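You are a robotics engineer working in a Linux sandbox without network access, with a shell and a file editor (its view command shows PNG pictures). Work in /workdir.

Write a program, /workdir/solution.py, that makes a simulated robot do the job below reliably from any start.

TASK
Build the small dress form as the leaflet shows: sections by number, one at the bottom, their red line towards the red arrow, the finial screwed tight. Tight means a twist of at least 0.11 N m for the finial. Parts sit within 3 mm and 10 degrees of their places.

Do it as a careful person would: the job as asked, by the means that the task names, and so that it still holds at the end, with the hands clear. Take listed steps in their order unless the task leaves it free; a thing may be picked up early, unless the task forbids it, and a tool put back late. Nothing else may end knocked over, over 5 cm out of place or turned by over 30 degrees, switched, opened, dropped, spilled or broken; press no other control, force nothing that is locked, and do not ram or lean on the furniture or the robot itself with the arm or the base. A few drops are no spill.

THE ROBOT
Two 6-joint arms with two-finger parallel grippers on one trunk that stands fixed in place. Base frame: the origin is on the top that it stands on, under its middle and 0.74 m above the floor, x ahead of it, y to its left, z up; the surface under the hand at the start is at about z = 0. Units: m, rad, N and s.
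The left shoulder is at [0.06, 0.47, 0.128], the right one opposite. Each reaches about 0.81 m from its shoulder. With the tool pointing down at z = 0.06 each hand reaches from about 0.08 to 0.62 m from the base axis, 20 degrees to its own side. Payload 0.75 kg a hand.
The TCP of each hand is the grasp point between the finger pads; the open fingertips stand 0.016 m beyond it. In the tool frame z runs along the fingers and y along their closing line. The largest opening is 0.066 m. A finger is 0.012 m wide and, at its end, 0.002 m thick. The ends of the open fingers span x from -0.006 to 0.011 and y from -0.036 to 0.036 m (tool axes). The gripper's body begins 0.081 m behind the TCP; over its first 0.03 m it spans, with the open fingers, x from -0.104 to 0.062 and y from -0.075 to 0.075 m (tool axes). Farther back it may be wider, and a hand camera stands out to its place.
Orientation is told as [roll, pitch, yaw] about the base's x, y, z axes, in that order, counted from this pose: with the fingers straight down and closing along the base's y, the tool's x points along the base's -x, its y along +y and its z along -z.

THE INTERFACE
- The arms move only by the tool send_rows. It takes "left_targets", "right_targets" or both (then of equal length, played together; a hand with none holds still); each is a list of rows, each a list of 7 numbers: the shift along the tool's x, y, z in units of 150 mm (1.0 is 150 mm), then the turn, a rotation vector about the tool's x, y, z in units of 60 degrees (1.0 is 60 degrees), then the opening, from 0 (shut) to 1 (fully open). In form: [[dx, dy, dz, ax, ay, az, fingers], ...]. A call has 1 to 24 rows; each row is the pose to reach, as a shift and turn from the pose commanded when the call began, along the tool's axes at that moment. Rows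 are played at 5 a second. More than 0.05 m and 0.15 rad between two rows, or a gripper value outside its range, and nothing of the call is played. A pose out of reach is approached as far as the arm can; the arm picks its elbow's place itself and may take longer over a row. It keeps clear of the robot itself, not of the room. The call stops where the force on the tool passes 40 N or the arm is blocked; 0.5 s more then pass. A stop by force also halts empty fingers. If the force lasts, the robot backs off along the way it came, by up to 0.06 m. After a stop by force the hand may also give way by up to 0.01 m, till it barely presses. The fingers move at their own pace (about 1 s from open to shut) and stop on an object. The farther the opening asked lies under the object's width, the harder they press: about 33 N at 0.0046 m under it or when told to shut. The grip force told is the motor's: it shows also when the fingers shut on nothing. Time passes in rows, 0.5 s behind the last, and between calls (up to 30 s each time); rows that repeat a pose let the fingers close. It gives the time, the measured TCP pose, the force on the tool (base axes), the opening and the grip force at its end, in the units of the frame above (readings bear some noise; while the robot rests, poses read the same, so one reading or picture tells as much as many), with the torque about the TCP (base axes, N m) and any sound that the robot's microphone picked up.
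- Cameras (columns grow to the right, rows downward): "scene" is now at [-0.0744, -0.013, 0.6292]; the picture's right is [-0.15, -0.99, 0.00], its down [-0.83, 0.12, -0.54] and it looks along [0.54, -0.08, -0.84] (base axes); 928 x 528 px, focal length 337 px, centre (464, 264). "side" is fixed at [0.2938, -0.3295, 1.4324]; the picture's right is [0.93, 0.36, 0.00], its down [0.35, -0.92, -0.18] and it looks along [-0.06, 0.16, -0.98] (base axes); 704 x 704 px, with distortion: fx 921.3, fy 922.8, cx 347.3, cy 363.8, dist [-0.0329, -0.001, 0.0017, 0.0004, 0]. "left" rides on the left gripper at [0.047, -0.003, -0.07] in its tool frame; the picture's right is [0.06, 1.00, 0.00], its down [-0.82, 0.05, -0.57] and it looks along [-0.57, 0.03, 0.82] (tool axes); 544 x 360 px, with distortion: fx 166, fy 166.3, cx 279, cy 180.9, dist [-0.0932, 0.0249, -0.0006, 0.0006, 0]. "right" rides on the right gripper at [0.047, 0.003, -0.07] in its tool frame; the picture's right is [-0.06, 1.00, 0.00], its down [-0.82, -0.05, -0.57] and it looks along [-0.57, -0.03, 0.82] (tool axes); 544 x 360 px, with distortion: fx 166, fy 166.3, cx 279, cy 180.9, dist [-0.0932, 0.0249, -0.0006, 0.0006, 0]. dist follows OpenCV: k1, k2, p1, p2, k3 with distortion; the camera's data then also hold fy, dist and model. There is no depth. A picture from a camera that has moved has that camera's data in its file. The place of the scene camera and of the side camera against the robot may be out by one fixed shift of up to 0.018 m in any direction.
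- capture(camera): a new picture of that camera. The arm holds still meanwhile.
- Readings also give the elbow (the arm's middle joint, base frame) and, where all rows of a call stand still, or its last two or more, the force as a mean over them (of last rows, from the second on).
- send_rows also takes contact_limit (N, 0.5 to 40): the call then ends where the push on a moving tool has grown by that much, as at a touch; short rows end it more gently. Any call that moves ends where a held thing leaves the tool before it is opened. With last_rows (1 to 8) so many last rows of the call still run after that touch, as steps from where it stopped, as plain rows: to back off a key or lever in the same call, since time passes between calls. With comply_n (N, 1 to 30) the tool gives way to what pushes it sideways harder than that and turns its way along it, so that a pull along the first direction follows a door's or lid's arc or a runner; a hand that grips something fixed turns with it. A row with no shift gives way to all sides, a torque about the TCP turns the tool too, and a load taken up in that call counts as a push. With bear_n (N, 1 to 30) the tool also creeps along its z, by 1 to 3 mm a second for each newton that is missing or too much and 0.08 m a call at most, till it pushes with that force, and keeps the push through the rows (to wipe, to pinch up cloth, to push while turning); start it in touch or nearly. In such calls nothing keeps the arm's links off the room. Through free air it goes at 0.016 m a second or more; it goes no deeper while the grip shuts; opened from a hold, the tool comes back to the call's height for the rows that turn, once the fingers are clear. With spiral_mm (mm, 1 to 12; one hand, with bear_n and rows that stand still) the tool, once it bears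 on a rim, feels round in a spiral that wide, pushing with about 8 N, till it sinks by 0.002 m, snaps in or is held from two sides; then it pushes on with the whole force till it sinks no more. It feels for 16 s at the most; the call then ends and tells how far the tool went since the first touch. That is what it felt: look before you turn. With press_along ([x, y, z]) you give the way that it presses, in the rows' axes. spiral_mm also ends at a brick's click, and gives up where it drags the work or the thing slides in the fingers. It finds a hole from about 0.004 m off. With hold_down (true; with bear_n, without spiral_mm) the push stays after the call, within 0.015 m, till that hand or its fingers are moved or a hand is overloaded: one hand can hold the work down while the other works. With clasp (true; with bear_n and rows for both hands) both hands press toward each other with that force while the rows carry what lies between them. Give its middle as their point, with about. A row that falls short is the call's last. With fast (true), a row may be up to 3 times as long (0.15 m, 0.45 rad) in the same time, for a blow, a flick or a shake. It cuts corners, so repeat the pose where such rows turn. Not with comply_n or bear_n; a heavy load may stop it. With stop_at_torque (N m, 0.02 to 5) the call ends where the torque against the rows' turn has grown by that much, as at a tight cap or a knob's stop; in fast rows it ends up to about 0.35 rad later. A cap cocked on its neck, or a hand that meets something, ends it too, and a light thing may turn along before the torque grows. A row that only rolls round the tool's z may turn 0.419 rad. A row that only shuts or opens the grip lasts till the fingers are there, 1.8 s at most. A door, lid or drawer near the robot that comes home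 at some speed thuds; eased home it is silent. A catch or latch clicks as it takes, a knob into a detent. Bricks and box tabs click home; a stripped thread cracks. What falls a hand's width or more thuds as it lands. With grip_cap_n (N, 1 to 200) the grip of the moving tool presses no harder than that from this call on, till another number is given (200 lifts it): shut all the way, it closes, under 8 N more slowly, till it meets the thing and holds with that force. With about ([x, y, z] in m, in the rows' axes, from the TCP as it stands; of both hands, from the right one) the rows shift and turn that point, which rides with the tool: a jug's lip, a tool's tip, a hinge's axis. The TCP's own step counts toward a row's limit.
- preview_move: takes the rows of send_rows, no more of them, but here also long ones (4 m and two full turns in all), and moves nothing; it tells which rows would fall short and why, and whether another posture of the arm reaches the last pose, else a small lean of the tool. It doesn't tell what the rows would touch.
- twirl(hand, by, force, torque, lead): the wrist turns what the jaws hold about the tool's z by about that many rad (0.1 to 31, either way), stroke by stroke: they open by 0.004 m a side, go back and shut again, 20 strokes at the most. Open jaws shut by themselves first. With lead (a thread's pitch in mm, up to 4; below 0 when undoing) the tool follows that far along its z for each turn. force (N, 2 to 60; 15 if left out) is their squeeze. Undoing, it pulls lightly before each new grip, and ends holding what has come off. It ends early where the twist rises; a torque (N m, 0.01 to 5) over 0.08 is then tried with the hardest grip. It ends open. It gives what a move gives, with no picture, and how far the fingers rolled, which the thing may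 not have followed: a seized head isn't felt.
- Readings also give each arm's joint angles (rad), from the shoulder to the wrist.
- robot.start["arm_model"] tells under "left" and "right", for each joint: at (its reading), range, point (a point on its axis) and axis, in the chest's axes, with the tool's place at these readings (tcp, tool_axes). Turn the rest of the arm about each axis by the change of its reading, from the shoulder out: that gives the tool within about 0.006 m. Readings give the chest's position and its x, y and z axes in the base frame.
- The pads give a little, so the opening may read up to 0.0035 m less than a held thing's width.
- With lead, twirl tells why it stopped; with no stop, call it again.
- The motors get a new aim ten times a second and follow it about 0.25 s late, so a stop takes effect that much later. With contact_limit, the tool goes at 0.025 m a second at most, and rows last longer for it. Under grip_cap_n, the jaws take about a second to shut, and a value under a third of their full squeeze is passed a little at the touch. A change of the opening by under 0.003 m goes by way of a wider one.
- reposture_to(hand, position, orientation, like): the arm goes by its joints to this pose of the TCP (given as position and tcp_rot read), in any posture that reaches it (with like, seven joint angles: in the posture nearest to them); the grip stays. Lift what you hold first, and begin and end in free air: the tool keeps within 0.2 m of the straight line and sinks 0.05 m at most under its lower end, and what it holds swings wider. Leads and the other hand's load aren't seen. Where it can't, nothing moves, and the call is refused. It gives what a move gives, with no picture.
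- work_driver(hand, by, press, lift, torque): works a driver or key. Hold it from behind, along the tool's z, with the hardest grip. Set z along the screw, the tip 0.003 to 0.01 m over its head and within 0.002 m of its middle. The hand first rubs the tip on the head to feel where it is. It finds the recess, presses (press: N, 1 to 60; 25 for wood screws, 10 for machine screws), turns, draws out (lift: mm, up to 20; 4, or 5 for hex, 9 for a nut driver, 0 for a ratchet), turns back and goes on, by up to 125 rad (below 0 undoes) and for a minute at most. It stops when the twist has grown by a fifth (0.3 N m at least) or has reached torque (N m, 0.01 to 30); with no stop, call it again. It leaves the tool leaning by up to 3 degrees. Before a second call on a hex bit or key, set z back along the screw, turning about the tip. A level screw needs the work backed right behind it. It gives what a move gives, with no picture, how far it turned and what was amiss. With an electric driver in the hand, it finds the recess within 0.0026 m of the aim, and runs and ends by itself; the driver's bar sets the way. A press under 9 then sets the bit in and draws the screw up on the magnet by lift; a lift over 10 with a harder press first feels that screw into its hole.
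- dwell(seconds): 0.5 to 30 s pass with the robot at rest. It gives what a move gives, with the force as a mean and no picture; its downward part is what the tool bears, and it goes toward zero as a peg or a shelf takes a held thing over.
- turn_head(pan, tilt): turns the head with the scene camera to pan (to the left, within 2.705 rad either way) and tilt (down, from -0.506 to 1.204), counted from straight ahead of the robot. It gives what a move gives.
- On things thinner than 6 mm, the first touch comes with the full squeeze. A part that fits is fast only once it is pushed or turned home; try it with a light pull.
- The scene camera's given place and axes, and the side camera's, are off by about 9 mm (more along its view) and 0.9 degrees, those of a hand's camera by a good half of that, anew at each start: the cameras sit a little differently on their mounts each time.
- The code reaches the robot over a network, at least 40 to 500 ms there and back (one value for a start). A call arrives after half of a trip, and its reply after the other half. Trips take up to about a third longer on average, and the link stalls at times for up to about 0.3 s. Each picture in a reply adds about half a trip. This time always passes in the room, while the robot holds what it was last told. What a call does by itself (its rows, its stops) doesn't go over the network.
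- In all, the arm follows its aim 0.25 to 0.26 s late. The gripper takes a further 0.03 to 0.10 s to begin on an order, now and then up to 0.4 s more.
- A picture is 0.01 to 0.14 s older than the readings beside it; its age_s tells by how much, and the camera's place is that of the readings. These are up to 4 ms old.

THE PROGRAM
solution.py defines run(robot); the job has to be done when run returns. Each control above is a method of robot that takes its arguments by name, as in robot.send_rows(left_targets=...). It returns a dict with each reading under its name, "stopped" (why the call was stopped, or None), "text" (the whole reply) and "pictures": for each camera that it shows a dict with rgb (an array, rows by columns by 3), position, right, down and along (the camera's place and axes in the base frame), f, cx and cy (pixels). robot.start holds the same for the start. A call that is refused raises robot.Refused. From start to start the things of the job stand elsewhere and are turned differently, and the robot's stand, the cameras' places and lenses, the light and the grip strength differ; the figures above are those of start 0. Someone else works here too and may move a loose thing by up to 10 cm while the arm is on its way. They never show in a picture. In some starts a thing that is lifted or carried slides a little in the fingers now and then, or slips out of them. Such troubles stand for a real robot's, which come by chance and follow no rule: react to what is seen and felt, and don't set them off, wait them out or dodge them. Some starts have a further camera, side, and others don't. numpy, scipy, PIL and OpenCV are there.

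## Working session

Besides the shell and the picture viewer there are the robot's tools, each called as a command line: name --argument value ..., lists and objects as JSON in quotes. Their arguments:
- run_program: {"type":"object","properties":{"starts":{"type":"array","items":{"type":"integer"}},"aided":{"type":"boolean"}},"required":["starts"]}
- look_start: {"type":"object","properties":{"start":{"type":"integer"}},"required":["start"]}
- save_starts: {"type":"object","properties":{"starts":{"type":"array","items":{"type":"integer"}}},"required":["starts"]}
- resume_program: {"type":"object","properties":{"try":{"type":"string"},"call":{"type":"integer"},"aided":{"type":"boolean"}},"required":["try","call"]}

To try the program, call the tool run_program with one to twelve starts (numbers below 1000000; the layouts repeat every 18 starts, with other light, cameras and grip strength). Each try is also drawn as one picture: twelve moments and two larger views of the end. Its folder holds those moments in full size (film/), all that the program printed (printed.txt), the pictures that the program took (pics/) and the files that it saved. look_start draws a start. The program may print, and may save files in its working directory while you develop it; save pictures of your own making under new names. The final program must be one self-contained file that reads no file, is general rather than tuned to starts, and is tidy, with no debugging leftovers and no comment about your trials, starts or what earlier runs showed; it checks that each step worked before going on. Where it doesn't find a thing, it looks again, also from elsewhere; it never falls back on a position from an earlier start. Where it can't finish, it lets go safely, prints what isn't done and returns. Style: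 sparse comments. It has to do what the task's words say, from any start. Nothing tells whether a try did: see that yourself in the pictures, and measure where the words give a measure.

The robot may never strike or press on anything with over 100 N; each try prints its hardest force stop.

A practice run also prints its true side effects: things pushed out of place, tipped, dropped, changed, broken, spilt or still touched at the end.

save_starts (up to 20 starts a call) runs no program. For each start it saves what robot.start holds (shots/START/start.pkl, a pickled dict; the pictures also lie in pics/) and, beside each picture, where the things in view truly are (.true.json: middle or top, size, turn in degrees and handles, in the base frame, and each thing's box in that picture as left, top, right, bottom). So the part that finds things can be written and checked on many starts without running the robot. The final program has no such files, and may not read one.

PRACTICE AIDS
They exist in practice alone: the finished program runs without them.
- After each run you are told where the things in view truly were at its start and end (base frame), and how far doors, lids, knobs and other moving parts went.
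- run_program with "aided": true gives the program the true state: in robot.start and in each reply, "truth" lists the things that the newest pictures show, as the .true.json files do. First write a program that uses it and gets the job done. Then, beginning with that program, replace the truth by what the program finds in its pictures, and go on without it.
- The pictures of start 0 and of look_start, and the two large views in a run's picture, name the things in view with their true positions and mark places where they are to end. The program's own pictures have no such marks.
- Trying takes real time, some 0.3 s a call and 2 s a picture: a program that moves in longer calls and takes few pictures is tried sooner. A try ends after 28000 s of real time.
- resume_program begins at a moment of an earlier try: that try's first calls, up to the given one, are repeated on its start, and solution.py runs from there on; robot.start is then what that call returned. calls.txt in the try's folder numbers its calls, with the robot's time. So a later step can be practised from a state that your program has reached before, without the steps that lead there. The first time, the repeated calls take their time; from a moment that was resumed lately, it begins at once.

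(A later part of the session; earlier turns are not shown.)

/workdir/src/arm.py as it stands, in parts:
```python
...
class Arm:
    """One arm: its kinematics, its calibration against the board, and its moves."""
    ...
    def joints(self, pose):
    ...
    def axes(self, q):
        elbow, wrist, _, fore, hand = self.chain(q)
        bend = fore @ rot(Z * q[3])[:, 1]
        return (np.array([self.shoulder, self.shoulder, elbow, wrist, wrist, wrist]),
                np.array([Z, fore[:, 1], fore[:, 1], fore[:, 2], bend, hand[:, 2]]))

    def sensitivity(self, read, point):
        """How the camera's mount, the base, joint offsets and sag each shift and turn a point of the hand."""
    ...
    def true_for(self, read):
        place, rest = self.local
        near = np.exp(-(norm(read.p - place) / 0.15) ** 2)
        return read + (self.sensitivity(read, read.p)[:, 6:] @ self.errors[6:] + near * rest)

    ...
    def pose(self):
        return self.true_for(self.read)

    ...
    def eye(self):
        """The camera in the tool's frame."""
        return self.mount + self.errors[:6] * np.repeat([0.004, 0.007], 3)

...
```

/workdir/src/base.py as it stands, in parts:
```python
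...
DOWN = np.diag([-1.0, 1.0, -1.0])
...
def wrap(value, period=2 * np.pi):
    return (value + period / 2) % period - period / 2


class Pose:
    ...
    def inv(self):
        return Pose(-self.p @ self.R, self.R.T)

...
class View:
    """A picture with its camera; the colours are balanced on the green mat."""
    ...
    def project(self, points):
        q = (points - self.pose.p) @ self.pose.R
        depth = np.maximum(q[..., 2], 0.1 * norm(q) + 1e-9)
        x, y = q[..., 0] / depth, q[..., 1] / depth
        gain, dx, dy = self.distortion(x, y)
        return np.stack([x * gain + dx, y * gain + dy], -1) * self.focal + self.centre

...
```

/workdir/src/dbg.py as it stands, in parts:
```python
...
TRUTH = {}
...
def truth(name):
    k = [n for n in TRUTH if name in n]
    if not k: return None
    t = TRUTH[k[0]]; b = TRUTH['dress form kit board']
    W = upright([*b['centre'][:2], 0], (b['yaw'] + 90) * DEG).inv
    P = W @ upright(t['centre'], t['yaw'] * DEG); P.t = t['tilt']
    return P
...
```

run_program --starts '[8]' --aided true

```text
start 8: the program ran to its end; ended at 242 s after 146 calls; force stops 0; side effects: none; picture: runs/006_start8/film.png
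truly, at the start (base frame, m): wooden spacer middle [0.201, -0.324, 0.029], turned 134.0 degrees; thigh section middle [0.355, -0.205, 0.02], turned 125.0 degrees; hip section middle [0.214, 0.233, 0.02], turned 115.0 degrees; belly section middle [0.349, -0.107, 0.02], turned 173.0 degrees; waist section middle [0.411, 0.461, 0.02], turned -82.0 degrees; rib section middle [0.257, -0.234, 0.02], turned -105.0 degrees; bust section middle [0.206, 0.386, 0.02], turned -168.0 degrees; shoulder section middle [0.197, -0.064, 0.02], turned -176.0 degrees; neck piece middle [0.352, 0.269, 0.018], turned -51.0 degrees; square pole middle [0.402, 0.21, 0.133], turned -90.0 degrees; finial middle [0.349, -0.311, 0.025], turned 42.0 degrees; form foot middle [0.282, 0.05, 0.026], turned -90.0 degrees; dress form kit board middle [0.332, 0.05, 0.022], turned -90.0 degrees
truly, at the end (base frame, m): wooden spacer middle [0.198, -0.323, 0.029], turned 136.0 degrees; thigh section middle [0.347, -0.197, 0.02], turned 128.0 degrees; hip section middle [0.188, 0.234, 0.02], turned 117.0 degrees; belly section middle [0.336, -0.1, 0.02], turned 175.0 degrees; waist section middle [0.374, 0.47, 0.02], turned -80.0 degrees; rib section middle [0.251, -0.23, 0.02], turned -103.0 degrees; bust section middle [0.173, 0.387, 0.02], turned -166.0 degrees; shoulder section middle [0.183, -0.063, 0.02], turned -173.0 degrees; neck piece middle [0.324, 0.276, 0.018], turned -48.0 degrees; square pole middle [0.376, 0.215, 0.133], turned -87.0 degrees; finial middle [0.345, -0.303, 0.025], turned 44.0 degrees; dress form kit board middle [0.313, 0.056, 0.022], turned -87.0 degrees; form foot middle [0.263, 0.054, 0.026], turned -88.0 degrees; dress form leaflet middle [0.62, -0.019,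 0.133], turned -91.0 degrees
7 | 0.1 -0.1 -0.2] [ -6.  -2. -12.  19.   1.  -3.] [ -7.2 -11.   -6. ]
 125   217s v43 step [1. 0. 0.] [8.4 -1.2 2.5 | 0.1 -0.1 -0.2] [ -8.   0. -16.  19.   3.  -3.] [ -8.5 -10.8  -6.9]
 126   218s v43 step [-1. -0. -0.] [0.1 0.1 0.1 | 0.0 -0.1 -0.1] [ -4.  -4. -10.  19.   1.  -2.] [-5.  -6.8 -3.4]
 127   219s v43 step [-1. -0. -0.] [0.1 0.1 0.2 | 0.0 -0.1 -0.1] [-0. -8. -4. 17. -2.  1.] [ 0.  -1.4  0.3]
 128   220s v43 step [-1. -0. -0.] [-2.3 1.5 0.2 | 0.2 -0.1 0.1] [ -1. -12.  -0.  11.  -2.   6.] [3.2 3.2 3. ]
 129   221s v43 step [-1. -0. -0.] [-4.1 2.6 -1.2 | 0.1 0.1 0.2] [ -1. -17.   3.  11.  -4.   6.] [5.5 9.5 6.1]
 130   222s v43 step [-1. -0. -0.] [-5.4 3.2 -2.1 | -0.1 0.0 0.0] [ -2. -19.   5.  15.  -2.   2.] [6.7 8.6 5.3]
 131   224s v43 step [0. 1. 0.] [-0.7 0.4 0.0 | 0.0 0.0 0.0] [ -1. -13.  -4.  13.  -1.   4.] [0.2 1.  0.4]
 132   225s v43 step [0. 1. 0.] [-0.6 0.4 -0.1 | -0.1 0.0 -0.1] [  1.  -7. -11.  14.  -2.   5.] [-3.9 -6.8 -4.7]
 133   226s v43 step [0. 1. 0.] [-1.3 1.4 1.0 | 0.1 -0.1 -0.1] [  1.  -1. -18.  11.   3.   9.] [ -6.2 -11.4  -6.6]
 134   227s v43 step [0. 1. 0.] [-1.9 3.5 1.9 | 0.1 -0.1 -0.1] [ -1.  -0. -16.  13.   2.   5.] [ -6.9 -12.   -6.7]
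 135   228s v43 step [0. 1. 0.] [-1.8 5.2 1.8 | 0.1 -0.1 -0.1] [ -1.   1. -18.  13.   3.   5.] [ -6.7 -10.4  -6.1]
 136   229s v43 step [-0. -1. -0.] [-0.2 0.2 0.1 | 0.1 0.0 0.1] [-3. -6. -8. 14.  1.  3.] [-0.2 -1.7 -0.5]
 137   230s v43 step [-0. -1. -0.] [-0.2 0.2 0.1 | 0.0 -0.1 0.1] [ -6. -13.   1.  20.   1.  -3.] [2.1 5.  3.3]
 138   231s v43 step [-0. -1. -0.] [0.6 -0.2 -1.4 | -0.1 -0.0 0.1] [ -6. -20.   7.  20.  -0.  -3.] [4.9 9.  4.9]
 139   232s v43 step [-0. -1. -0.] [0.2 -1.4 -7.1 | -0.7 0.3 0.2] [ -8. -25.   1.  20.  -0.  -2.] [ 7.6 13.5  6.9]
 140   233s v43 step [-0. -1. -0.] [0.6 -3.3 -6.6 | -0.7 0.3 0.2] [ -7. -26.   4.  20.  -2.  -3.] [ 8.8 13.8  4.9]
 141   234s v43 step [-0. -0. -1.] [-0.4 -0.4 -1.5 | -0.1 0.0 0.0] [ -7. -26.   5.  21.  -5.  -4.] [ 8.5 14.   5.6]
 142   235s v43 step [-0. -0. -1.] [-0.0 -0.2 -3.8 | -0.1 0.1 0.0] [ -6. -27.   6.  20.  -5.  -5.] [ 7.2 13.9  5.5]
 143   236s v43 step [-0. -0. -1.] [0.9 -0.2 -5.2 | 0.1 0.0 -0.1] [ -5. -28.   8.  20.  -4.  -4.] [ 7.3 12.9  6.5]
 144   237s v43 step [-0. -0. -1.] [0.3 -0.4 -8.2 | -0.1 0.1 0.0] [ -6. -28.   6.  21.  -6.  -4.] [ 8.6 14.3  5.5]
 145   238s v43 step [-0. -0. -1.] [0.5 -0.2 -9.7 | -0.0 0.1 -0.0] [ -6. -28.   7.  20.  -4.  -4.] [ 8.1 12.1  6.2]
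 146   242s v43 dwell [0.3 -0.6 -9.8 | -0.0 0.1 -0.0]
```

```bash
cd /workdir; cut -c1-135 runs/006_start8/printed.txt | head -84 | grep -v '(true'
```

```text
   2     1s v1 left look [14.4 1.3 -0.2 | -5.2 1.8 2.9] rest [0.0 0.0 0.1 | -0.1 0.0 0.0]
   2     1s v2 right look [41.4 10.1 -3.7 | -0.1 1.2 -1.9] rest [0.0 0.1 0.0 | 0.0 0.0 -0.0]
   5     6s v3 left look [0.8 -2.2 0.0 | 0.0 0.2 0.1] rest [0.1 -0.3 0.2 | -0.0 0.0 0.0]
   8    14s v4 left look [8.3 3.7 -0.2 | -0.7 0.2 0.0] rest [0.2 -0.4 0.0 | -0.1 0.1 -0.1]
  11    24s v5 left look [0.4 -1.4 0.0 | 0.3 0.3 0.0] rest [0.1 -0.7 -0.0 | 0.2 0.2 0.0]
  14    32s v6 left look [-51.4 3.7 -0.7 | 0.1 0.6 -0.0] rest [-18.5 -0.3 -0.4 | -0.4 -1.5 0.4]
  16    35s v7 left look [18.2 -12.3 6.4 | -3.2 -0.7 0.4] rest [4.8 -4.7 -2.0 | -1.4 -0.1 0.1]
  18    37s v8 left look [9.4 -2.2 -8.3 | 0.1 0.4 -0.2] rest [3.8 -2.1 -5.3 | 0.1 -0.0 -0.1]
  20    41s v9 left look [19.2 4.2 1.2 | 0.2 1.2 0.0] rest [10.9 2.6 0.1 | -0.0 0.5 0.1]
  20    41s v10 errors [  0.29  -1.95   0.48  -0.59  -0.45  -0.15   1.77  -0.21   4.35   0.66
  -3.64   7.38  -2.57  -1.03  -1.57   2.5  -11.    -1.57  -4.1 ] mount sd [0.30633432 0.4448032  0.6537887 ]
  22    42s v10 right look [-2.4 -9.3 -2.1 | 0.2 -0.4 0.0] rest [-0.0 -0.1 -0.1 | 0.0 -0.1 0.0]
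  25    50s v11 right look [-8.2 -5.9 0.2 | -1.0 -0.1 0.1] rest [0.0 -0.2 0.1 | -0.1 -0.0 -0.0]
  28    60s v12 right look [1.8 -1.3 0.5 | 0.4 0.3 0.1] rest [0.5 -0.3 0.3 | 0.2 0.1 0.1]
  31    68s v13 right look [-0.5 2.3 1.0 | 0.0 0.2 0.4] rest [-0.0 0.1 0.3 | -0.1 0.1 0.0]
  33    71s v14 right look [-0.4 49.2 0.3 | 0.1 0.1 -0.1] rest [-3.7 24.1 2.4 | 0.4 0.0 0.1]
  35    74s v15 right look [-4.2 -22.6 -4.4 | 0.6 1.1 0.6] rest [-2.4 -8.5 1.1 | -0.5 0.6 0.0]
  37    77s v16 right look [1.9 -18.1 -2.6 | 0.4 -0.2 -0.1] rest [1.5 -11.5 -1.5 | -0.1 0.1 -0.2]
  37    77s v17 errors [-3.22  0.66 -1.75 -2.59  0.12  0.13  1.55  0.45 -4.23  0.06  0.4   0.49
 -0.5  -0.1   1.02  0.04 -0.4  -0.28  3.13] mount sd [0.31251774 0.45909729 0.66694374]
  40    82s v18 right look [-7.5 -7.5 2.0 | -0.1 0.3 -0.1] rest [-4.0 -5.0 1.3 | -0.1 0.2 -0.1]
  42    85s v19 left look [13.7 -5.3 -1.3 | -1.0 -1.2 -0.1] rest [8.4 -2.3 -0.8 | -0.5 -0.6 0.0]
  44    87s v20 left look [8.3 0.2 -3.6 | -0.2 0.3 -0.2] rest [5.0 -0.6 -2.7 | 0.0 0.1 -0.0]
  46    92s v21 right look [4.3 -0.8 1.4 | 0.0 0.5 0.1] rest [2.3 -0.4 1.0 | -0.0 0.3 0.1]
  47    92s v22 left look [6.8 -0.0 -2.7 | -0.1 0.4 -0.3] rest [4.1 -0.7 -2.1 | 0.0 0.1 -0.0]
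  52   105s v23 right look [4.8 -11.1 -0.5 | 0.3 0.2 -0.1] rest [3.7 -8.1 -0.0 | 0.2 0.1 -0.1]
  55   110s v24 right look [0.8 -4.3 -2.2 | 0.3 0.0 -0.2] rest [0.8 -3.4 -1.8 | 0.3 0.0 -0.2]
  58   115s v25 right look [-2.9 -2.3 1.4 | 0.0 0.4 -0.0] rest [-2.5 -2.0 1.2 | 0.0 0.4 -0.0]
  61   120s v26 right look [0.1 -3.8 -1.0 | 0.3 0.1 0.0] rest [0.1 -3.0 -0.8 | 0.2 0.1 0.1]
  64   124s v27 right look [0.0 -7.1 -0.5 | 0.0 -0.1 -0.2] rest [0.1 -5.4 -0.1 | -0.0 -0.1 -0.2]
  67   129s v28 right look [2.4 -1.2 -1.2 | 0.3 -0.3 -0.4] rest [1.6 -0.5 -1.0 | 0.2 -0.2 -0.4]
  70   133s v29 right look [-3.7 -2.8 0.8 | 0.1 0.1 -0.0] rest [-3.0 -2.3 0.7 | 0.1 0.1 -0.0]
  73   139s v30 right look [-0.2 -4.2 -0.8 | 0.2 0.1 0.1] rest [-0.4 -3.1 -0.7 | 0.1 -0.0 0.0]
  76   143s v31 right look [3.8 -5.7 -0.3 | 0.0 0.0 -0.1] rest [2.7 -4.2 -0.1 | -0.1 -0.0 -0.1]
  79   148s v32 right look [-0.5 -2.5 -3.2 | -0.2 0.0 -0.0] rest [-0.6 -1.9 -1.5 | -0.3 0.1 -0.1]
  82   152s v33 right look [-0.2 -3.4 0.5 | -0.0 -0.0 -0.1] rest [-0.1 -2.9 0.6 | -0.1 -0.0 -0.1]
  85   158s v34 right look [3.4 -4.3 -0.1 | 0.4 -0.0 0.3] rest [2.3 -2.9 0.2 | 0.2 -0.0 0.3]
  88   162s v35 left look [3.1 -8.3 2.7 | -0.9 -0.6 0.2] rest [2.7 -5.3 1.7 | -0.7 -0.4 0.1]
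  91   167s v36 left look [-9.9 -8.3 3.6 | -1.5 0.2 0.1] rest [-4.1 -3.0 2.3 | -1.0 0.2 0.1]
  94   173s v37 left look [11.6 1.7 0.1 | -0.2 -0.8 -0.0] rest [7.9 1.6 0.2 | -0.2 -0.6 0.0]
  97   179s v38 left look [4.4 4.5 0.4 | 0.1 0.2 0.2] rest [2.9 2.9 0.4 | 0.1 0.1 0.2]
 100   183s v39 left look [3.1 0.4 2.2 | -0.1 0.3 0.0] rest [2.3 0.2 1.7 | -0.1 0.2 0.0]
 101   187s v40    >> send_rows {} left hand out of reach, approached as far as the arm can: row 14 (row 14: the arm would meet the rob
 102   188s v40    >> send_rows {} left hand out of reach, approached as far as the arm can: row 1 (row 1: the arm would meet the robot
 103   188s v40 left look [5.7 3.0 0.2 | -0.3 0.1 -0.2] rest [4.3 1.8 -0.2 | -0.2 -0.0 -0.1]
 106   192s v41 left look [3.4 0.7 0.7 | -0.2 -0.0 0.1] rest [3.0 0.6 0.6 | -0.2 -0.1 0.0]
 111   203s v43 step [-0. -0. -1.] [0.4 1.1 1.8 | 0.5 -0.1 -0.2] [-8. -7.  4. 23. -2. -5.] [1.1 0.8 4.2]
 112   204s v43 step [-0. -0. -1.] [1.0 1.5 0.0 | 0.6 -0.0 -0.2] [-7. -9.  6. 20. -2. -4.] [2.1 5.5 6. ]
 113   205s v43 step [-0. -0. -1.] [0.9 1.4 -3.4 | 0.5 0.0 -0.1] [-7. -9.  3. 18. -2. -2.] [2.7 5.2 6. ]
 114   206s v43 step [-0. -0. -1.] [1.1 1.5 -5.1 | 0.3 0.1 -0.1] [ -6. -11.   8.  21.  -6.  -6.] [3.2 6.8 5. ]
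 115   207s v43 step [-0. -0. -1.] [0.8 1.6 -8.5 | 0.2 0.1 -0.1] [ -7. -11.   5.  21.  -5.  -5.] [3.6 6.8 5.4]
 116   208s v43 step [0. 0. 1.] [0.0 0.0 -0.2 | 0.0 0.0 0.0] [ -7. -11.  -4.  18.   1.   1.] [0.4 1.6 0.2]
 117   209s v43 step [0. 0. 1.] [-0.4 -0.3 -0.5 | -0.1 0.2 -0.0] [ -7.  -9. -12.  13.   5.   4.] [-2.7 -3.8 -4.4]
 118   210s v43 step [0. 0. 1.] [0.3 -0.7 1.9 | -0.1 0.2 -0.2] [ -6.  -9. -12.  15.   5.   1.] [-5.4 -7.3 -6.6]
 119   211s v43 step [0. 0. 1.] [0.1 -0.9 4.0 | -0.1 0.2 -0.2] [ -6.  -7. -13.  15.   5.   1.] [-4.7 -7.5 -7.1]
 120   212s v43 step [0. 0. 1.] [0.3 -1.0 6.1 | -0.1 0.3 -0.0] [ -5.  -8. -12.  12.   2.   5.] [-5.4 -8.2 -6.5]
 121   213s v43 step [1. 0. 0.] [0.9 -0.7 1.6 | 0.1 -0.1 -0.1] [ -6.  -3. -15.  14.   4.   2.] [-5.1 -8.5 -6.7]
 122   214s v43 step [1. 0. 0.] [3.1 -2.0 1.8 | 0.1 -0.1 -0.2] [ -5.   1. -20.  16.   4.   2.] [ -8.1 -10.1  -7.6]
 123   215s v43 step [1. 0. 0.] [5.0 -1.2 3.0 | 0.1 -0.2 -0.2] [ -7.  -2. -12.  19.   1.  -2.] [ -7.5 -11.   -7.5]
 124   216s v43 step [1. 0. 0.] [7.1 -1.1 2.7 | 0.1 -0.1 -0.2] [ -6.  -2. -12.  19.   1.  -3.] [ -7.2 -11.   -6. ]
 125   217s v43 step [1. 0. 0.] [8.4 -1.2 2.5 | 0.1 -0.1 -0.2] [ -8.   0. -16.  19.   3.  -3.] [ -8.5 -10.8  -6.9]
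 126   218s v43 step [-1. -0. -0.] [0.1 0.1 0.1 | 0.0 -0.1 -0.1] [ -4.  -4. -10.  19.   1.  -2.] [-5.  -6.8 -3.4]
 127   219s v43 step [-1. -0. -0.] [0.1 0.1 0.2 | 0.0 -0.1 -0.1] [-0. -8. -4. 17. -2.  1.] [ 0.  -1.4  0.3]
 128   220s v43 step [-1. -0. -0.] [-2.3 1.5 0.2 | 0.2 -0.1 0.1] [ -1. -12.  -0.  11.  -2.   6.] [3.2 3.2 3. ]
```

```bash
cd /workdir; cat > lib.py <<'EOF'
import pickle,glob,json,os,sys
for _f in os.environ.get('SRC','base dbg arm').split(): exec(compile(open(f'/workdir/src/{_f}.py').read(),f'/workdir/src/{_f}.py','exec'))
np.set_printoptions(precision=2,suppress=True,linewidth=200)
class Fake:
    def __init__(s,n=0): s.start=pickle.load(open(f'/workdir/shots/{n}/start.pkl','rb'))
def load(run): return pickle.load(open(glob.glob(f'/workdir/runs/{int(run):03d}_*/log.pkl')[0],'rb'))
def view_of(d):
    v=View(dict(rgb=cv2.imdecode(d['png'],1),right=X,down=Y,along=Z,position=Z,f=d['focal'][0],fy=d['focal'][1],cx=d['centre'][0]+.5,cy=d['centre'][1]+.5,dist=d['dist']),d['gains'])
    v.pose=Pose(*d['pose']); v.d=d; v.name=d['name']; TRUTH.clear(); TRUTH.update(d['truth'])
    if 'hidden' in d: v.hidden=cv2.imdecode(d['hidden'],0)>0
    return v
def save(n,a):
    a=np.clip(a,0,255).astype(np.uint8); cv2.imwrite('/workdir/v/'+n+'.png',np.ascontiguousarray(a[...,::-1]) if a.ndim==3 else a)
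def tile(ims,cols):
    ims=[a if a.ndim==3 else np.dstack([a]*3) for a in ims]
    H=max(a.shape[0] for a in ims);W=max(a.shape[1] for a in ims)
    ims=[np.pad(a,((0,H-a.shape[0]),(0,W-a.shape[1]),(0,0))) for a in ims]
    while len(ims)%cols: ims.append(ims[0]*0)
    return np.vstack([np.hstack(ims[i:i+cols]) for i in range(0,len(ims),cols)])
def plane(v,P,ext,res,ticks=0.01):
    a,b=np.meshgrid(np.arange(ext[0],ext[1],res),np.arange(ext[3],ext[2],-res))
    uv=v.project(P(np.stack([a,b,a*0],-1))).astype(np.float32)
    im=np.clip(cv2.remap(v.rgb,uv[...,0],uv[...,1],cv2.INTER_CUBIC),0,255)
    if ticks:
        m=(np.abs(wrap(a,ticks))<res*.99)&(np.abs(wrap(b,ticks))<res*.99); im[m]=[0,255,255]
        im[(np.abs(a)<res*2)&(np.abs(b)<res*2)]=[255,0,0]
    return im
EOF
cat > t4.py <<'EOF'
from lib import *
L=load(6); a=Arm(Fake(8),'right',Pose(*L['views'][2]['base']))
M=[m for m in L['moves'] if m['name']=='right']
T6=[];T3=[];lag=[];TT=[]
A0=Pose(a.read.p,a.base.R@DOWN)@a.read.inv
for m in M:
    at,ax=a.axes(m['q']); J=np.c_[np.cross(ax,m['read'][0]-at),ax]
    F=a.base.R@m['force'];T=a.base.R@m['torque']
    T6.append(J@np.r_[F,T]);T3.append(J[:,:3]@F);TT.append(J[:,3:]@T);lag.append(a.joints(A0@Pose(*m['aim']))-m['q'])
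T6,T3,lag,TT=map(np.array,(T6,T3,lag,TT))
for j in range(6):
    o=[j]
    for T in (T6,T3,TT):
        A=np.c_[T[:,j],np.ones(len(T))]; x=np.linalg.lstsq(A,lag[:,j]*1e3,rcond=None)[0]; o+=[x,'%.1f'%np.std(A@x-lag[:,j]*1e3)]
    print(*o,np.percentile(lag[:,j]*1e3,[2,15,50,85,98]))
for i in range(0,len(M),5): print(T6[i],(lag[i]*1e3).round(0))
print(a.lengths,a.crook)
EOF
python3 t4.py; grep -m1 'meet' runs/006_start8/printed.txt
```

```text
0 [-0.37 -1.29] 4.1 [-0.29 -1.3 ] 4.1 [-1.33 -1.28] 4.1 [-5.9  -4.94 -2.32  1.83 10.92]
1 [-1.15 -5.41] 11.4 [-0.67 -5.41] 11.4 [-8.94 -4.7 ] 11.3 [-26.45 -18.53  -5.97   6.93  12.4 ]
2 [-2.75 -0.15] 4.6 [-2.64 -0.28] 4.6 [30.65 -0.91] 7.2 [-16.87  -9.28   3.77   9.87  16.6 ]
3 [7.36 4.21] 6.0 [10.39  3.98] 5.5 [-38.71   3.47] 4.9 [-11.24  -0.45   4.3    8.86  18.06]
4 [  1.25 -14.05] 4.6 [  1.28 -13.95] 4.5 [-15.92 -13.05] 3.9 [-26.56 -18.38 -14.28  -9.62  -4.1 ]
5 [82.17  3.54] 6.9 [0.   2.68] 8.3 [82.17  3.54] 6.9 [-12.48  -3.65   1.68   8.59  25.95]
[ 0.04 -0.1  -2.67  0.02 -1.45 -0.01] [  2. -17.  17.  -1. -18.   7.]
[-0.02  0.51  3.   -0.17  1.76 -0.06] [  0.   5.  -7.  -0. -14.  15.]
[ 0.39 -0.11 -3.09  0.37 -2.19  0.02] [  1. -10.   7.  -3. -10.   6.]
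[ 0.19 -1.79 -1.74  0.24 -0.16  0.07] [ -4.   6.   5.   5. -15.   1.]
[-0.29  0.11 -3.66  0.13 -2.21 -0.07] [ -3. -17.   4.   6. -15.  -3.]
[ 0.05 -1.34 -1.75 -0.19 -0.11  0.07] [ -1.   8.   3.  -5. -14.   8.]
[-0.13 -0.42 -3.02  0.06 -2.04  0.06] [  3.   2.  10.   1. -15.   5.]
[ 0.06 -1.34 -1.7  -0.07 -0.26 -0.04] [ -5.   7.  12.   8. -20.   0.]
[ 0.24 -1.93 -2.87  0.47 -1.21 -0.07] [ -5.  -7.   9.   9. -15.  -4.]
[ 0.48  1.3   2.11 -0.21  0.96  0.02] [-5. -8. -9.  2. -8.  5.]
[ 1.81  1.4   4.15 -0.43  2.61 -0.06] [ -3.   2. -16.   4.  -9.   2.]
[-0.2  -0.26  0.11 -0.08  0.26 -0.02] [  2.  -7.  -0.   5. -16.   1.]
[ 0.54  0.97  2.61 -0.24  1.6   0.05] [  3.  -6.  -7.   2. -15.   6.]
[-0.01 -0.66 -1.76  0.25 -1.02 -0.01] [ -4. -12.   4.   8. -12.  -2.]
[-0.64  0.16 -3.56  0.35 -2.59 -0.05] [ -4. -26.  10.   9. -18.  -4.]
(np.float64(0.30593473160136625), np.float64(0.30002848198129456), np.float64(0.19971825154451958)) 0.19583506591055977
 101   187s v40    >> send_rows {} left hand out of reach, approached as far as the arm can: row 14 (row 14: the arm would meet the robot's body; short by 0.002 m and 0.105 rad)
```

```bash
cd /workdir; cat > t4.py <<'EOF'
from lib import *
L=load(6)
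for h in ('right','left'):
    a=Arm(Fake(8),h,Pose(*L['views'][2]['base']))
    M=[m for m in L['moves'] if m['name']==h and (h=='right' or m['call']<100)]
    A=[];y=[];TT=[]
    for m in M:
        at,ax=a.axes(m['q']); J=np.c_[np.cross(ax,m['read'][0]-at),ax]
        F=a.base.R@m['force'];T=a.base.R@m['torque']
        tau=J@np.r_[F,T]; tau[3:]=(J[:,3:]@T)[3:]
        G=np.eye(6); G[:3,3:]=np.cross(np.eye(3),m['read'][0]-a.read.p).T
        A.append(np.c_[np.linalg.solve(J.T,G),np.diag(tau),np.eye(6)[:,[1,2,4]]]); y.append((m['qa']-m['q'])*1e3); TT.append(tau)
    x=np.linalg.lstsq(np.vstack(A),np.hstack(y),rcond=None)[0]
    r=np.array(y)-np.array(A)@x
    print(h,x,r.std(0), Fake(8).start[h+'_tcp_rot'])
    if h=='right':
      for i in range(0,len(M),2): print(M[i]['call'],TT[i],(y[i]-A[i][:,:6]@x[:6]).round(0),r[i].round(0))
EOF
python3 t4.py
```

```text
right [ -1.14   0.48  -3.6    6.36  11.69  -0.71   0.32  -0.61  -2.55 -26.27 -14.1   19.28  -9.44  -1.29  -2.35] [ 2.59 10.1   4.04  3.03  2.78  4.96] [0.0, 0.012, 0.007]
3 [ 0.04 -0.1  -2.67  0.02  0.21 -0.01] [  2. -19.  10.  -5.  -5.  -1.] [  2. -10.   5.  -5.   0.  -0.]
23 [-0.34 -1.32 -1.13 -0.06  0.28  0.02] [ 1.  1.  4. -4. -5. -4.] [ 1. 10.  3. -5.  2. -5.]
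26 [ 0.01  0.44  2.62 -0.11  0.05 -0.05] [ 0.  1. -9. -4. -3. 10.] [ 0. 11. -1. -6. -0. 11.]
29 [-1.03  0.8  -2.34 -0.11  0.24 -0.09] [ -5. -16.   4.   9.  -0.  -7.] [-4. -6. -1.  7.  6. -5.]
32 [-0.17  1.84  4.77  0.12 -0.24 -0.04] [ 0. -4. -5. -2. -1.  1.] [ 0.  7.  8.  1. -2.  2.]
36 [ 0.39 -0.11 -3.09  0.08 -0.24  0.02] [  0. -14.   2.  -8.   2.  -1.] [ 0. -4. -5. -6.  1. -1.]
45 [ 0.03  1.81  4.69  0.07 -0.26  0.03] [-4. -7.  1.  3. -6. -2.] [-4.  4. 14.  5. -7. -3.]
50 [-0.13  0.29 -3.59  0.12  0.24  0.07] [ -4. -25.   6.   1.  -3.  -7.] [ -4. -16.  -2.   4.   3.  -8.]
53 [-0.33 -0.02 -3.45  0.08  0.25  0.04] [  4. -18.   8.  -5. -11.   4.] [ 4. -9.  0. -3. -5.  3.]
56 [-0.23  1.04  3.6  -0.12 -0.13 -0.04] [ 5. -3. -7. -1. -3. 10.] [ 5.  7.  3. -4. -3. 11.]
59 [-0.29  0.11 -3.66 -0.13  0.26 -0.07] [ -2. -22.   4.   0.  -4.  -5.] [ -2. -12.  -4.  -3.   2.  -4.]
62 [-0.2   0.2  -3.22  0.11 -0.29  0.04] [  3. -16.   2.  -2.   7.   1.] [ 3. -6. -5.  0.  5. -0.]
65 [ 0.5   0.03 -3.15  0.14 -0.1   0.07] [  2. -19.   9.  -3.  -1.  -2.] [ 2. -9.  3.  1. -0. -3.]
68 [ 0.35  0.78  3.56 -0.12 -0.27 -0.03] [  1.   2. -17.   3.   8.   0.] [ 1. 12. -7.  0.  6.  1.]
71 [-0.15  0.02 -3.32 -0.11  0.25 -0.09] [ -2. -20.   4.   5.  -4.  -6.] [ -2. -10.  -3.   3.   2.  -5.]
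74 [-0.13 -0.42 -3.02  0.12 -0.28  0.06] [-1. -7.  7. -3.  2. -5.] [-1.  3.  0.  0.  1. -6.]
77 [-0.11 -0.51 -2.34  0.1   0.01  0.03] [ 1. -3.  2. -3.  0. -1.] [ 1.  6. -3.  0.  3. -1.]
80 [ 0.18  0.85  3.61 -0.1  -0.24 -0.01] [-4.  0. -7.  1. -0. -5.] [-4. 10.  4. -1. -1. -5.]
83 [ 0.73  0.52  3.44 -0.14 -0.28  0.  ] [-3. -2. -9.  1.  1. -8.] [-3.  8.  1. -3. -1. -8.]
110 [ 1.48  0.73  3.65 -0.14  0.24 -0.09] [-2. -6. -5.  6. -7.  3.] [-3.  4.  5.  3. -1.  4.]
112 [ 0.24 -1.93 -2.87 -0.11  0.27 -0.07] [-2. -9.  7.  5. -5. -2.] [-2. -1.  1.  2.  2. -1.]
114 [-0.06 -1.03 -2.56 -0.15  0.3  -0.08] [ -1. -12.   9.   6.  -9.  -3.] [-1. -3.  4.  2. -2. -2.]
116 [ 0.1   0.16 -0.27 -0.05 -0.05 -0.03] [ -2. -11.  -3.   2.  -2.   4.] [-2. -2. -2.  1.  0.  4.]
118 [ 1.07  1.65  3.44  0.07 -0.28  0.05] [ -1.  -9. -11.   0.   2.   4.] [-1.  1. -1.  2.  1.  3.]
120 [ 0.89  1.43  3.44  0.07 -0.25  0.06] [  1.  -9. -11.  -3.  -1.   8.] [ 0.  1. -1. -1. -2.  6.]
122 [ 1.81  1.4   4.15 -0.12 -0.25 -0.06] [ -0.   1. -19.   1.   2.   4.] [-1. 11. -7. -2.  1.  5.]
124 [ 1.12  0.48  3.46 -0.12 -0.23 -0.06] [ -1.  -3. -11.   4.  -1.  -0.] [-2.  7. -1.  1. -2.  1.]
126 [ 0.95  0.12  2.08 -0.08 -0.1  -0.01] [ 1. -5. -9.  4. -1.  0.] [ 0.  5. -2.  2. -0.  1.]
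128 [-0.78 -0.56 -1.44  0.1   0.27  0.05] [  4. -13.   1.  -4.  -4.   8.] [ 4. -4. -2. -1.  2.  7.]
130 [-1.42 -0.59 -3.    0.09  0.25  0.03] [  3. -20.   6.   0.  -5.   4.] [  3. -11.  -0.   2.   1.   4.]
132 [ 0.54  0.97  2.61  0.1  -0.08  0.05] [  6.  -8. -10.  -2.  -4.   8.] [ 6.  2. -2.  1. -3.  7.]
134 [ 1.03  0.87  3.94  0.1  -0.05  0.03] [  4.  -1. -15.  -2.  -1.   8.] [ 4.  9. -4.  1.  1.  7.]
136 [-0.17  0.08  0.46  0.06  0.15  0.03] [ 2. -7. -7. -1. -1.  6.] [ 2.  2. -5.  0.  3.  5.]
138 [-0.64 -0.7  -2.96 -0.14 -0.01 -0.1 ] [ -1. -21.   8.   5.  -3.  -1.] [ -1. -12.   2.   1.  -1.   1.]
140 [-1.56  0.55 -3.44 -0.13  0.08 -0.08] [ -2. -27.   5.   5.  -5.  -0.] [ -2. -17.  -3.   2.  -1.   1.]
142 [-0.64  0.16 -3.56 -0.12  0.23 -0.05] [ -2. -28.   7.   5.  -8.  -2.] [ -1. -18.  -0.   2.  -2.  -1.]
144 [-1.22  0.32 -3.7  -0.14  0.3  -0.09] [ -1. -28.   7.   6.  -8.  -2.] [ -1. -19.  -1.   2.  -2.  -0.]
left [ -0.45   0.26  -4.27   8.77   8.99   1.03  -0.23  -4.88  -2.42 -32.6  -13.19  -0.66  -6.84  -9.57   3.03] [3.73 6.5  3.81 2.33 2.93 4.34] [0.007, 0.009, 0.0]
```

```bash
cd /workdir; cat > t5.py <<'EOF'
from lib import *
L=load(6); V=L['views']
def get(i):
    v=view_of(V[i]); v.pose=Pose(*V[i]['fit'][:2]); return v
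# recalibrate right arm offline
a=Arm(Fake(8),'right',Pose(*V[2]['base']))
for i in [2,10,11,12,13,18,21]+list(range(23,35)):
    d=V[i]; read=Pose(*d['read']); fit=Pose(*d['fit'][:2])
    for it in range(1):
        S=a.sensitivity(read,(read@a.mount).p); W=S.T@np.linalg.inv(np.linalg.inv(d['fit'][2])+np.diag([.0007]*3+[.003]*3)**2)
        a.moments+=W@(fit-a.true_for(read)@a.eye+S@a.errors); a.evidence+=W@S; a.errors=np.linalg.solve(a.evidence,a.moments)
print(a.errors, a.eye.p*1e3)
T=get(18).pose@a.eye.inv
P=T@Pose((0,0,0),np.array([X,-Z,Y]).T)
ims=[plane(get(i),P,(-.13,.09,-.03,.2),0.0004) for i in (19,20)]
ims=[(np.clip(i,0,255)/255)**0.55*255 for i in ims]
ims.append((np.clip(cv2.resize(get(22).rgb[::-1,::-1][20:320,130:400],None,fx=1.9,fy=1.9),0,255)/255)**.55*255)
save('a',tile(ims,3))
EOF
python3 t5.py
```

```text
[-1.59  0.79  0.66 -1.87  0.11  0.21  1.97  0.02  0.06  0.52 -0.11  0.26 -0.31  0.49  1.44  0.04 -0.02  0.06 -0.11] [ 41.35   6.5  -67.28]
```

View /workdir/v/a.png

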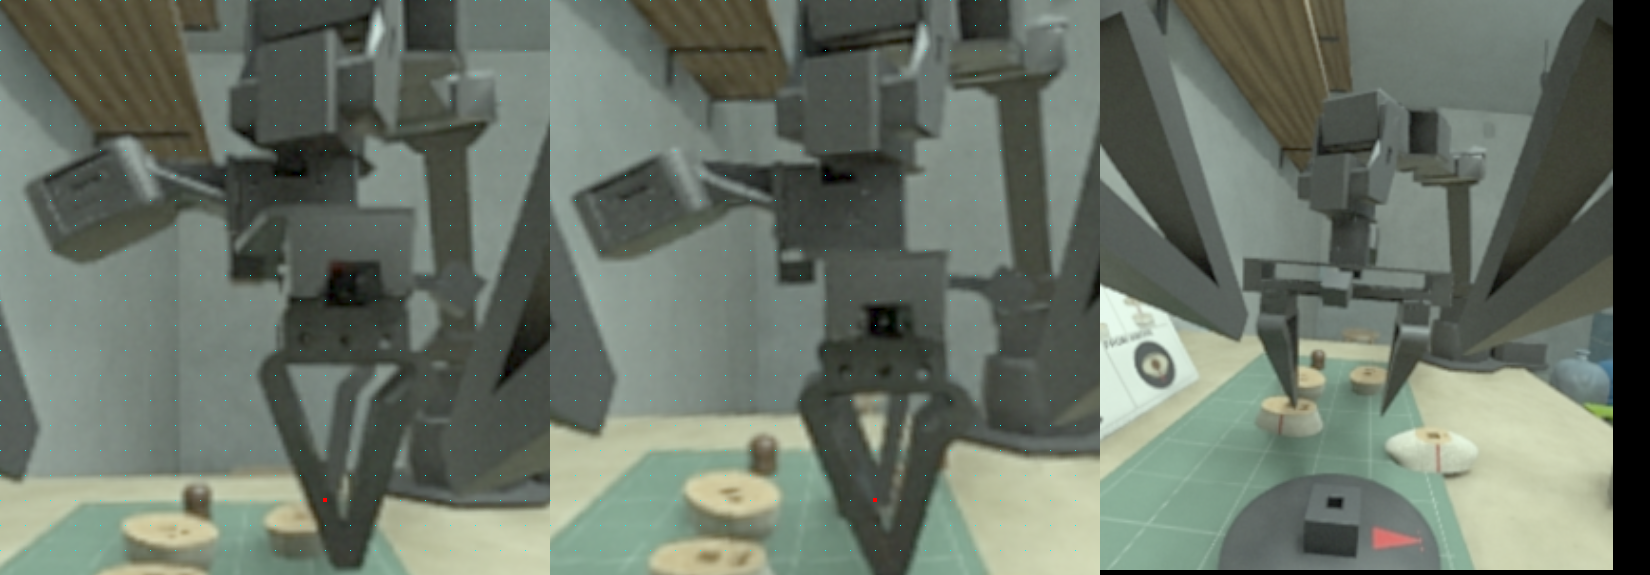

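```bash
cd /workdir
cat > t5.py <<'EOF'
from lib import *
L=load(6); V=L['views']
def get(i):
    v=view_of(V[i]); v.pose=Pose(*V[i]['fit'][:2]); return v
ims=[]
for n,i in zip('thigh hip belly waist rib bust shoulder'.split(),(23,35,25,37,27,39,29)):
    v=get(i); t=truth(n); t.p[2]=0.031
    ims.append(plane(v,t,(-.048,.048,-.034,.034),0.00025)); print(n,v.pose.p-t.p)
v=get(14);v.pose.p[1]-=0.05
ims.append(plane(v,Pose((-.05,0,0.043)),(-.024,.024,-.017,.017),0.000125,.005)*2.5)
save('a',tile(ims,4))
ims=[]
for n,i in zip('thigh hip belly waist rib bust shoulder spacer spacer finial finial neck'.split(),(24,36,26,38,28,40,30,31,32,33,34,42)):
    v=get(i); u=v.project(truth(n).p); r=64 if len(ims)<7 else 30
    ims.append(cv2.resize(cv2.getRectSubPix(v.rgb,(2*r,int(1.6*r)),tuple(u)),(380,304),interpolation=cv2.INTER_CUBIC)[::-1,::-1])
save('b',tile(ims,4))
EOF
python3 t5.py
```

```text
thigh [ 0.01 -0.02  0.12]
hip [-0.02  0.01  0.12]
belly [-0.02  0.    0.12]
waist [-0.    0.03  0.11]
rib [-0.01 -0.02  0.12]
bust [-0.02 -0.02  0.12]
shoulder [-0.02  0.    0.12]
```

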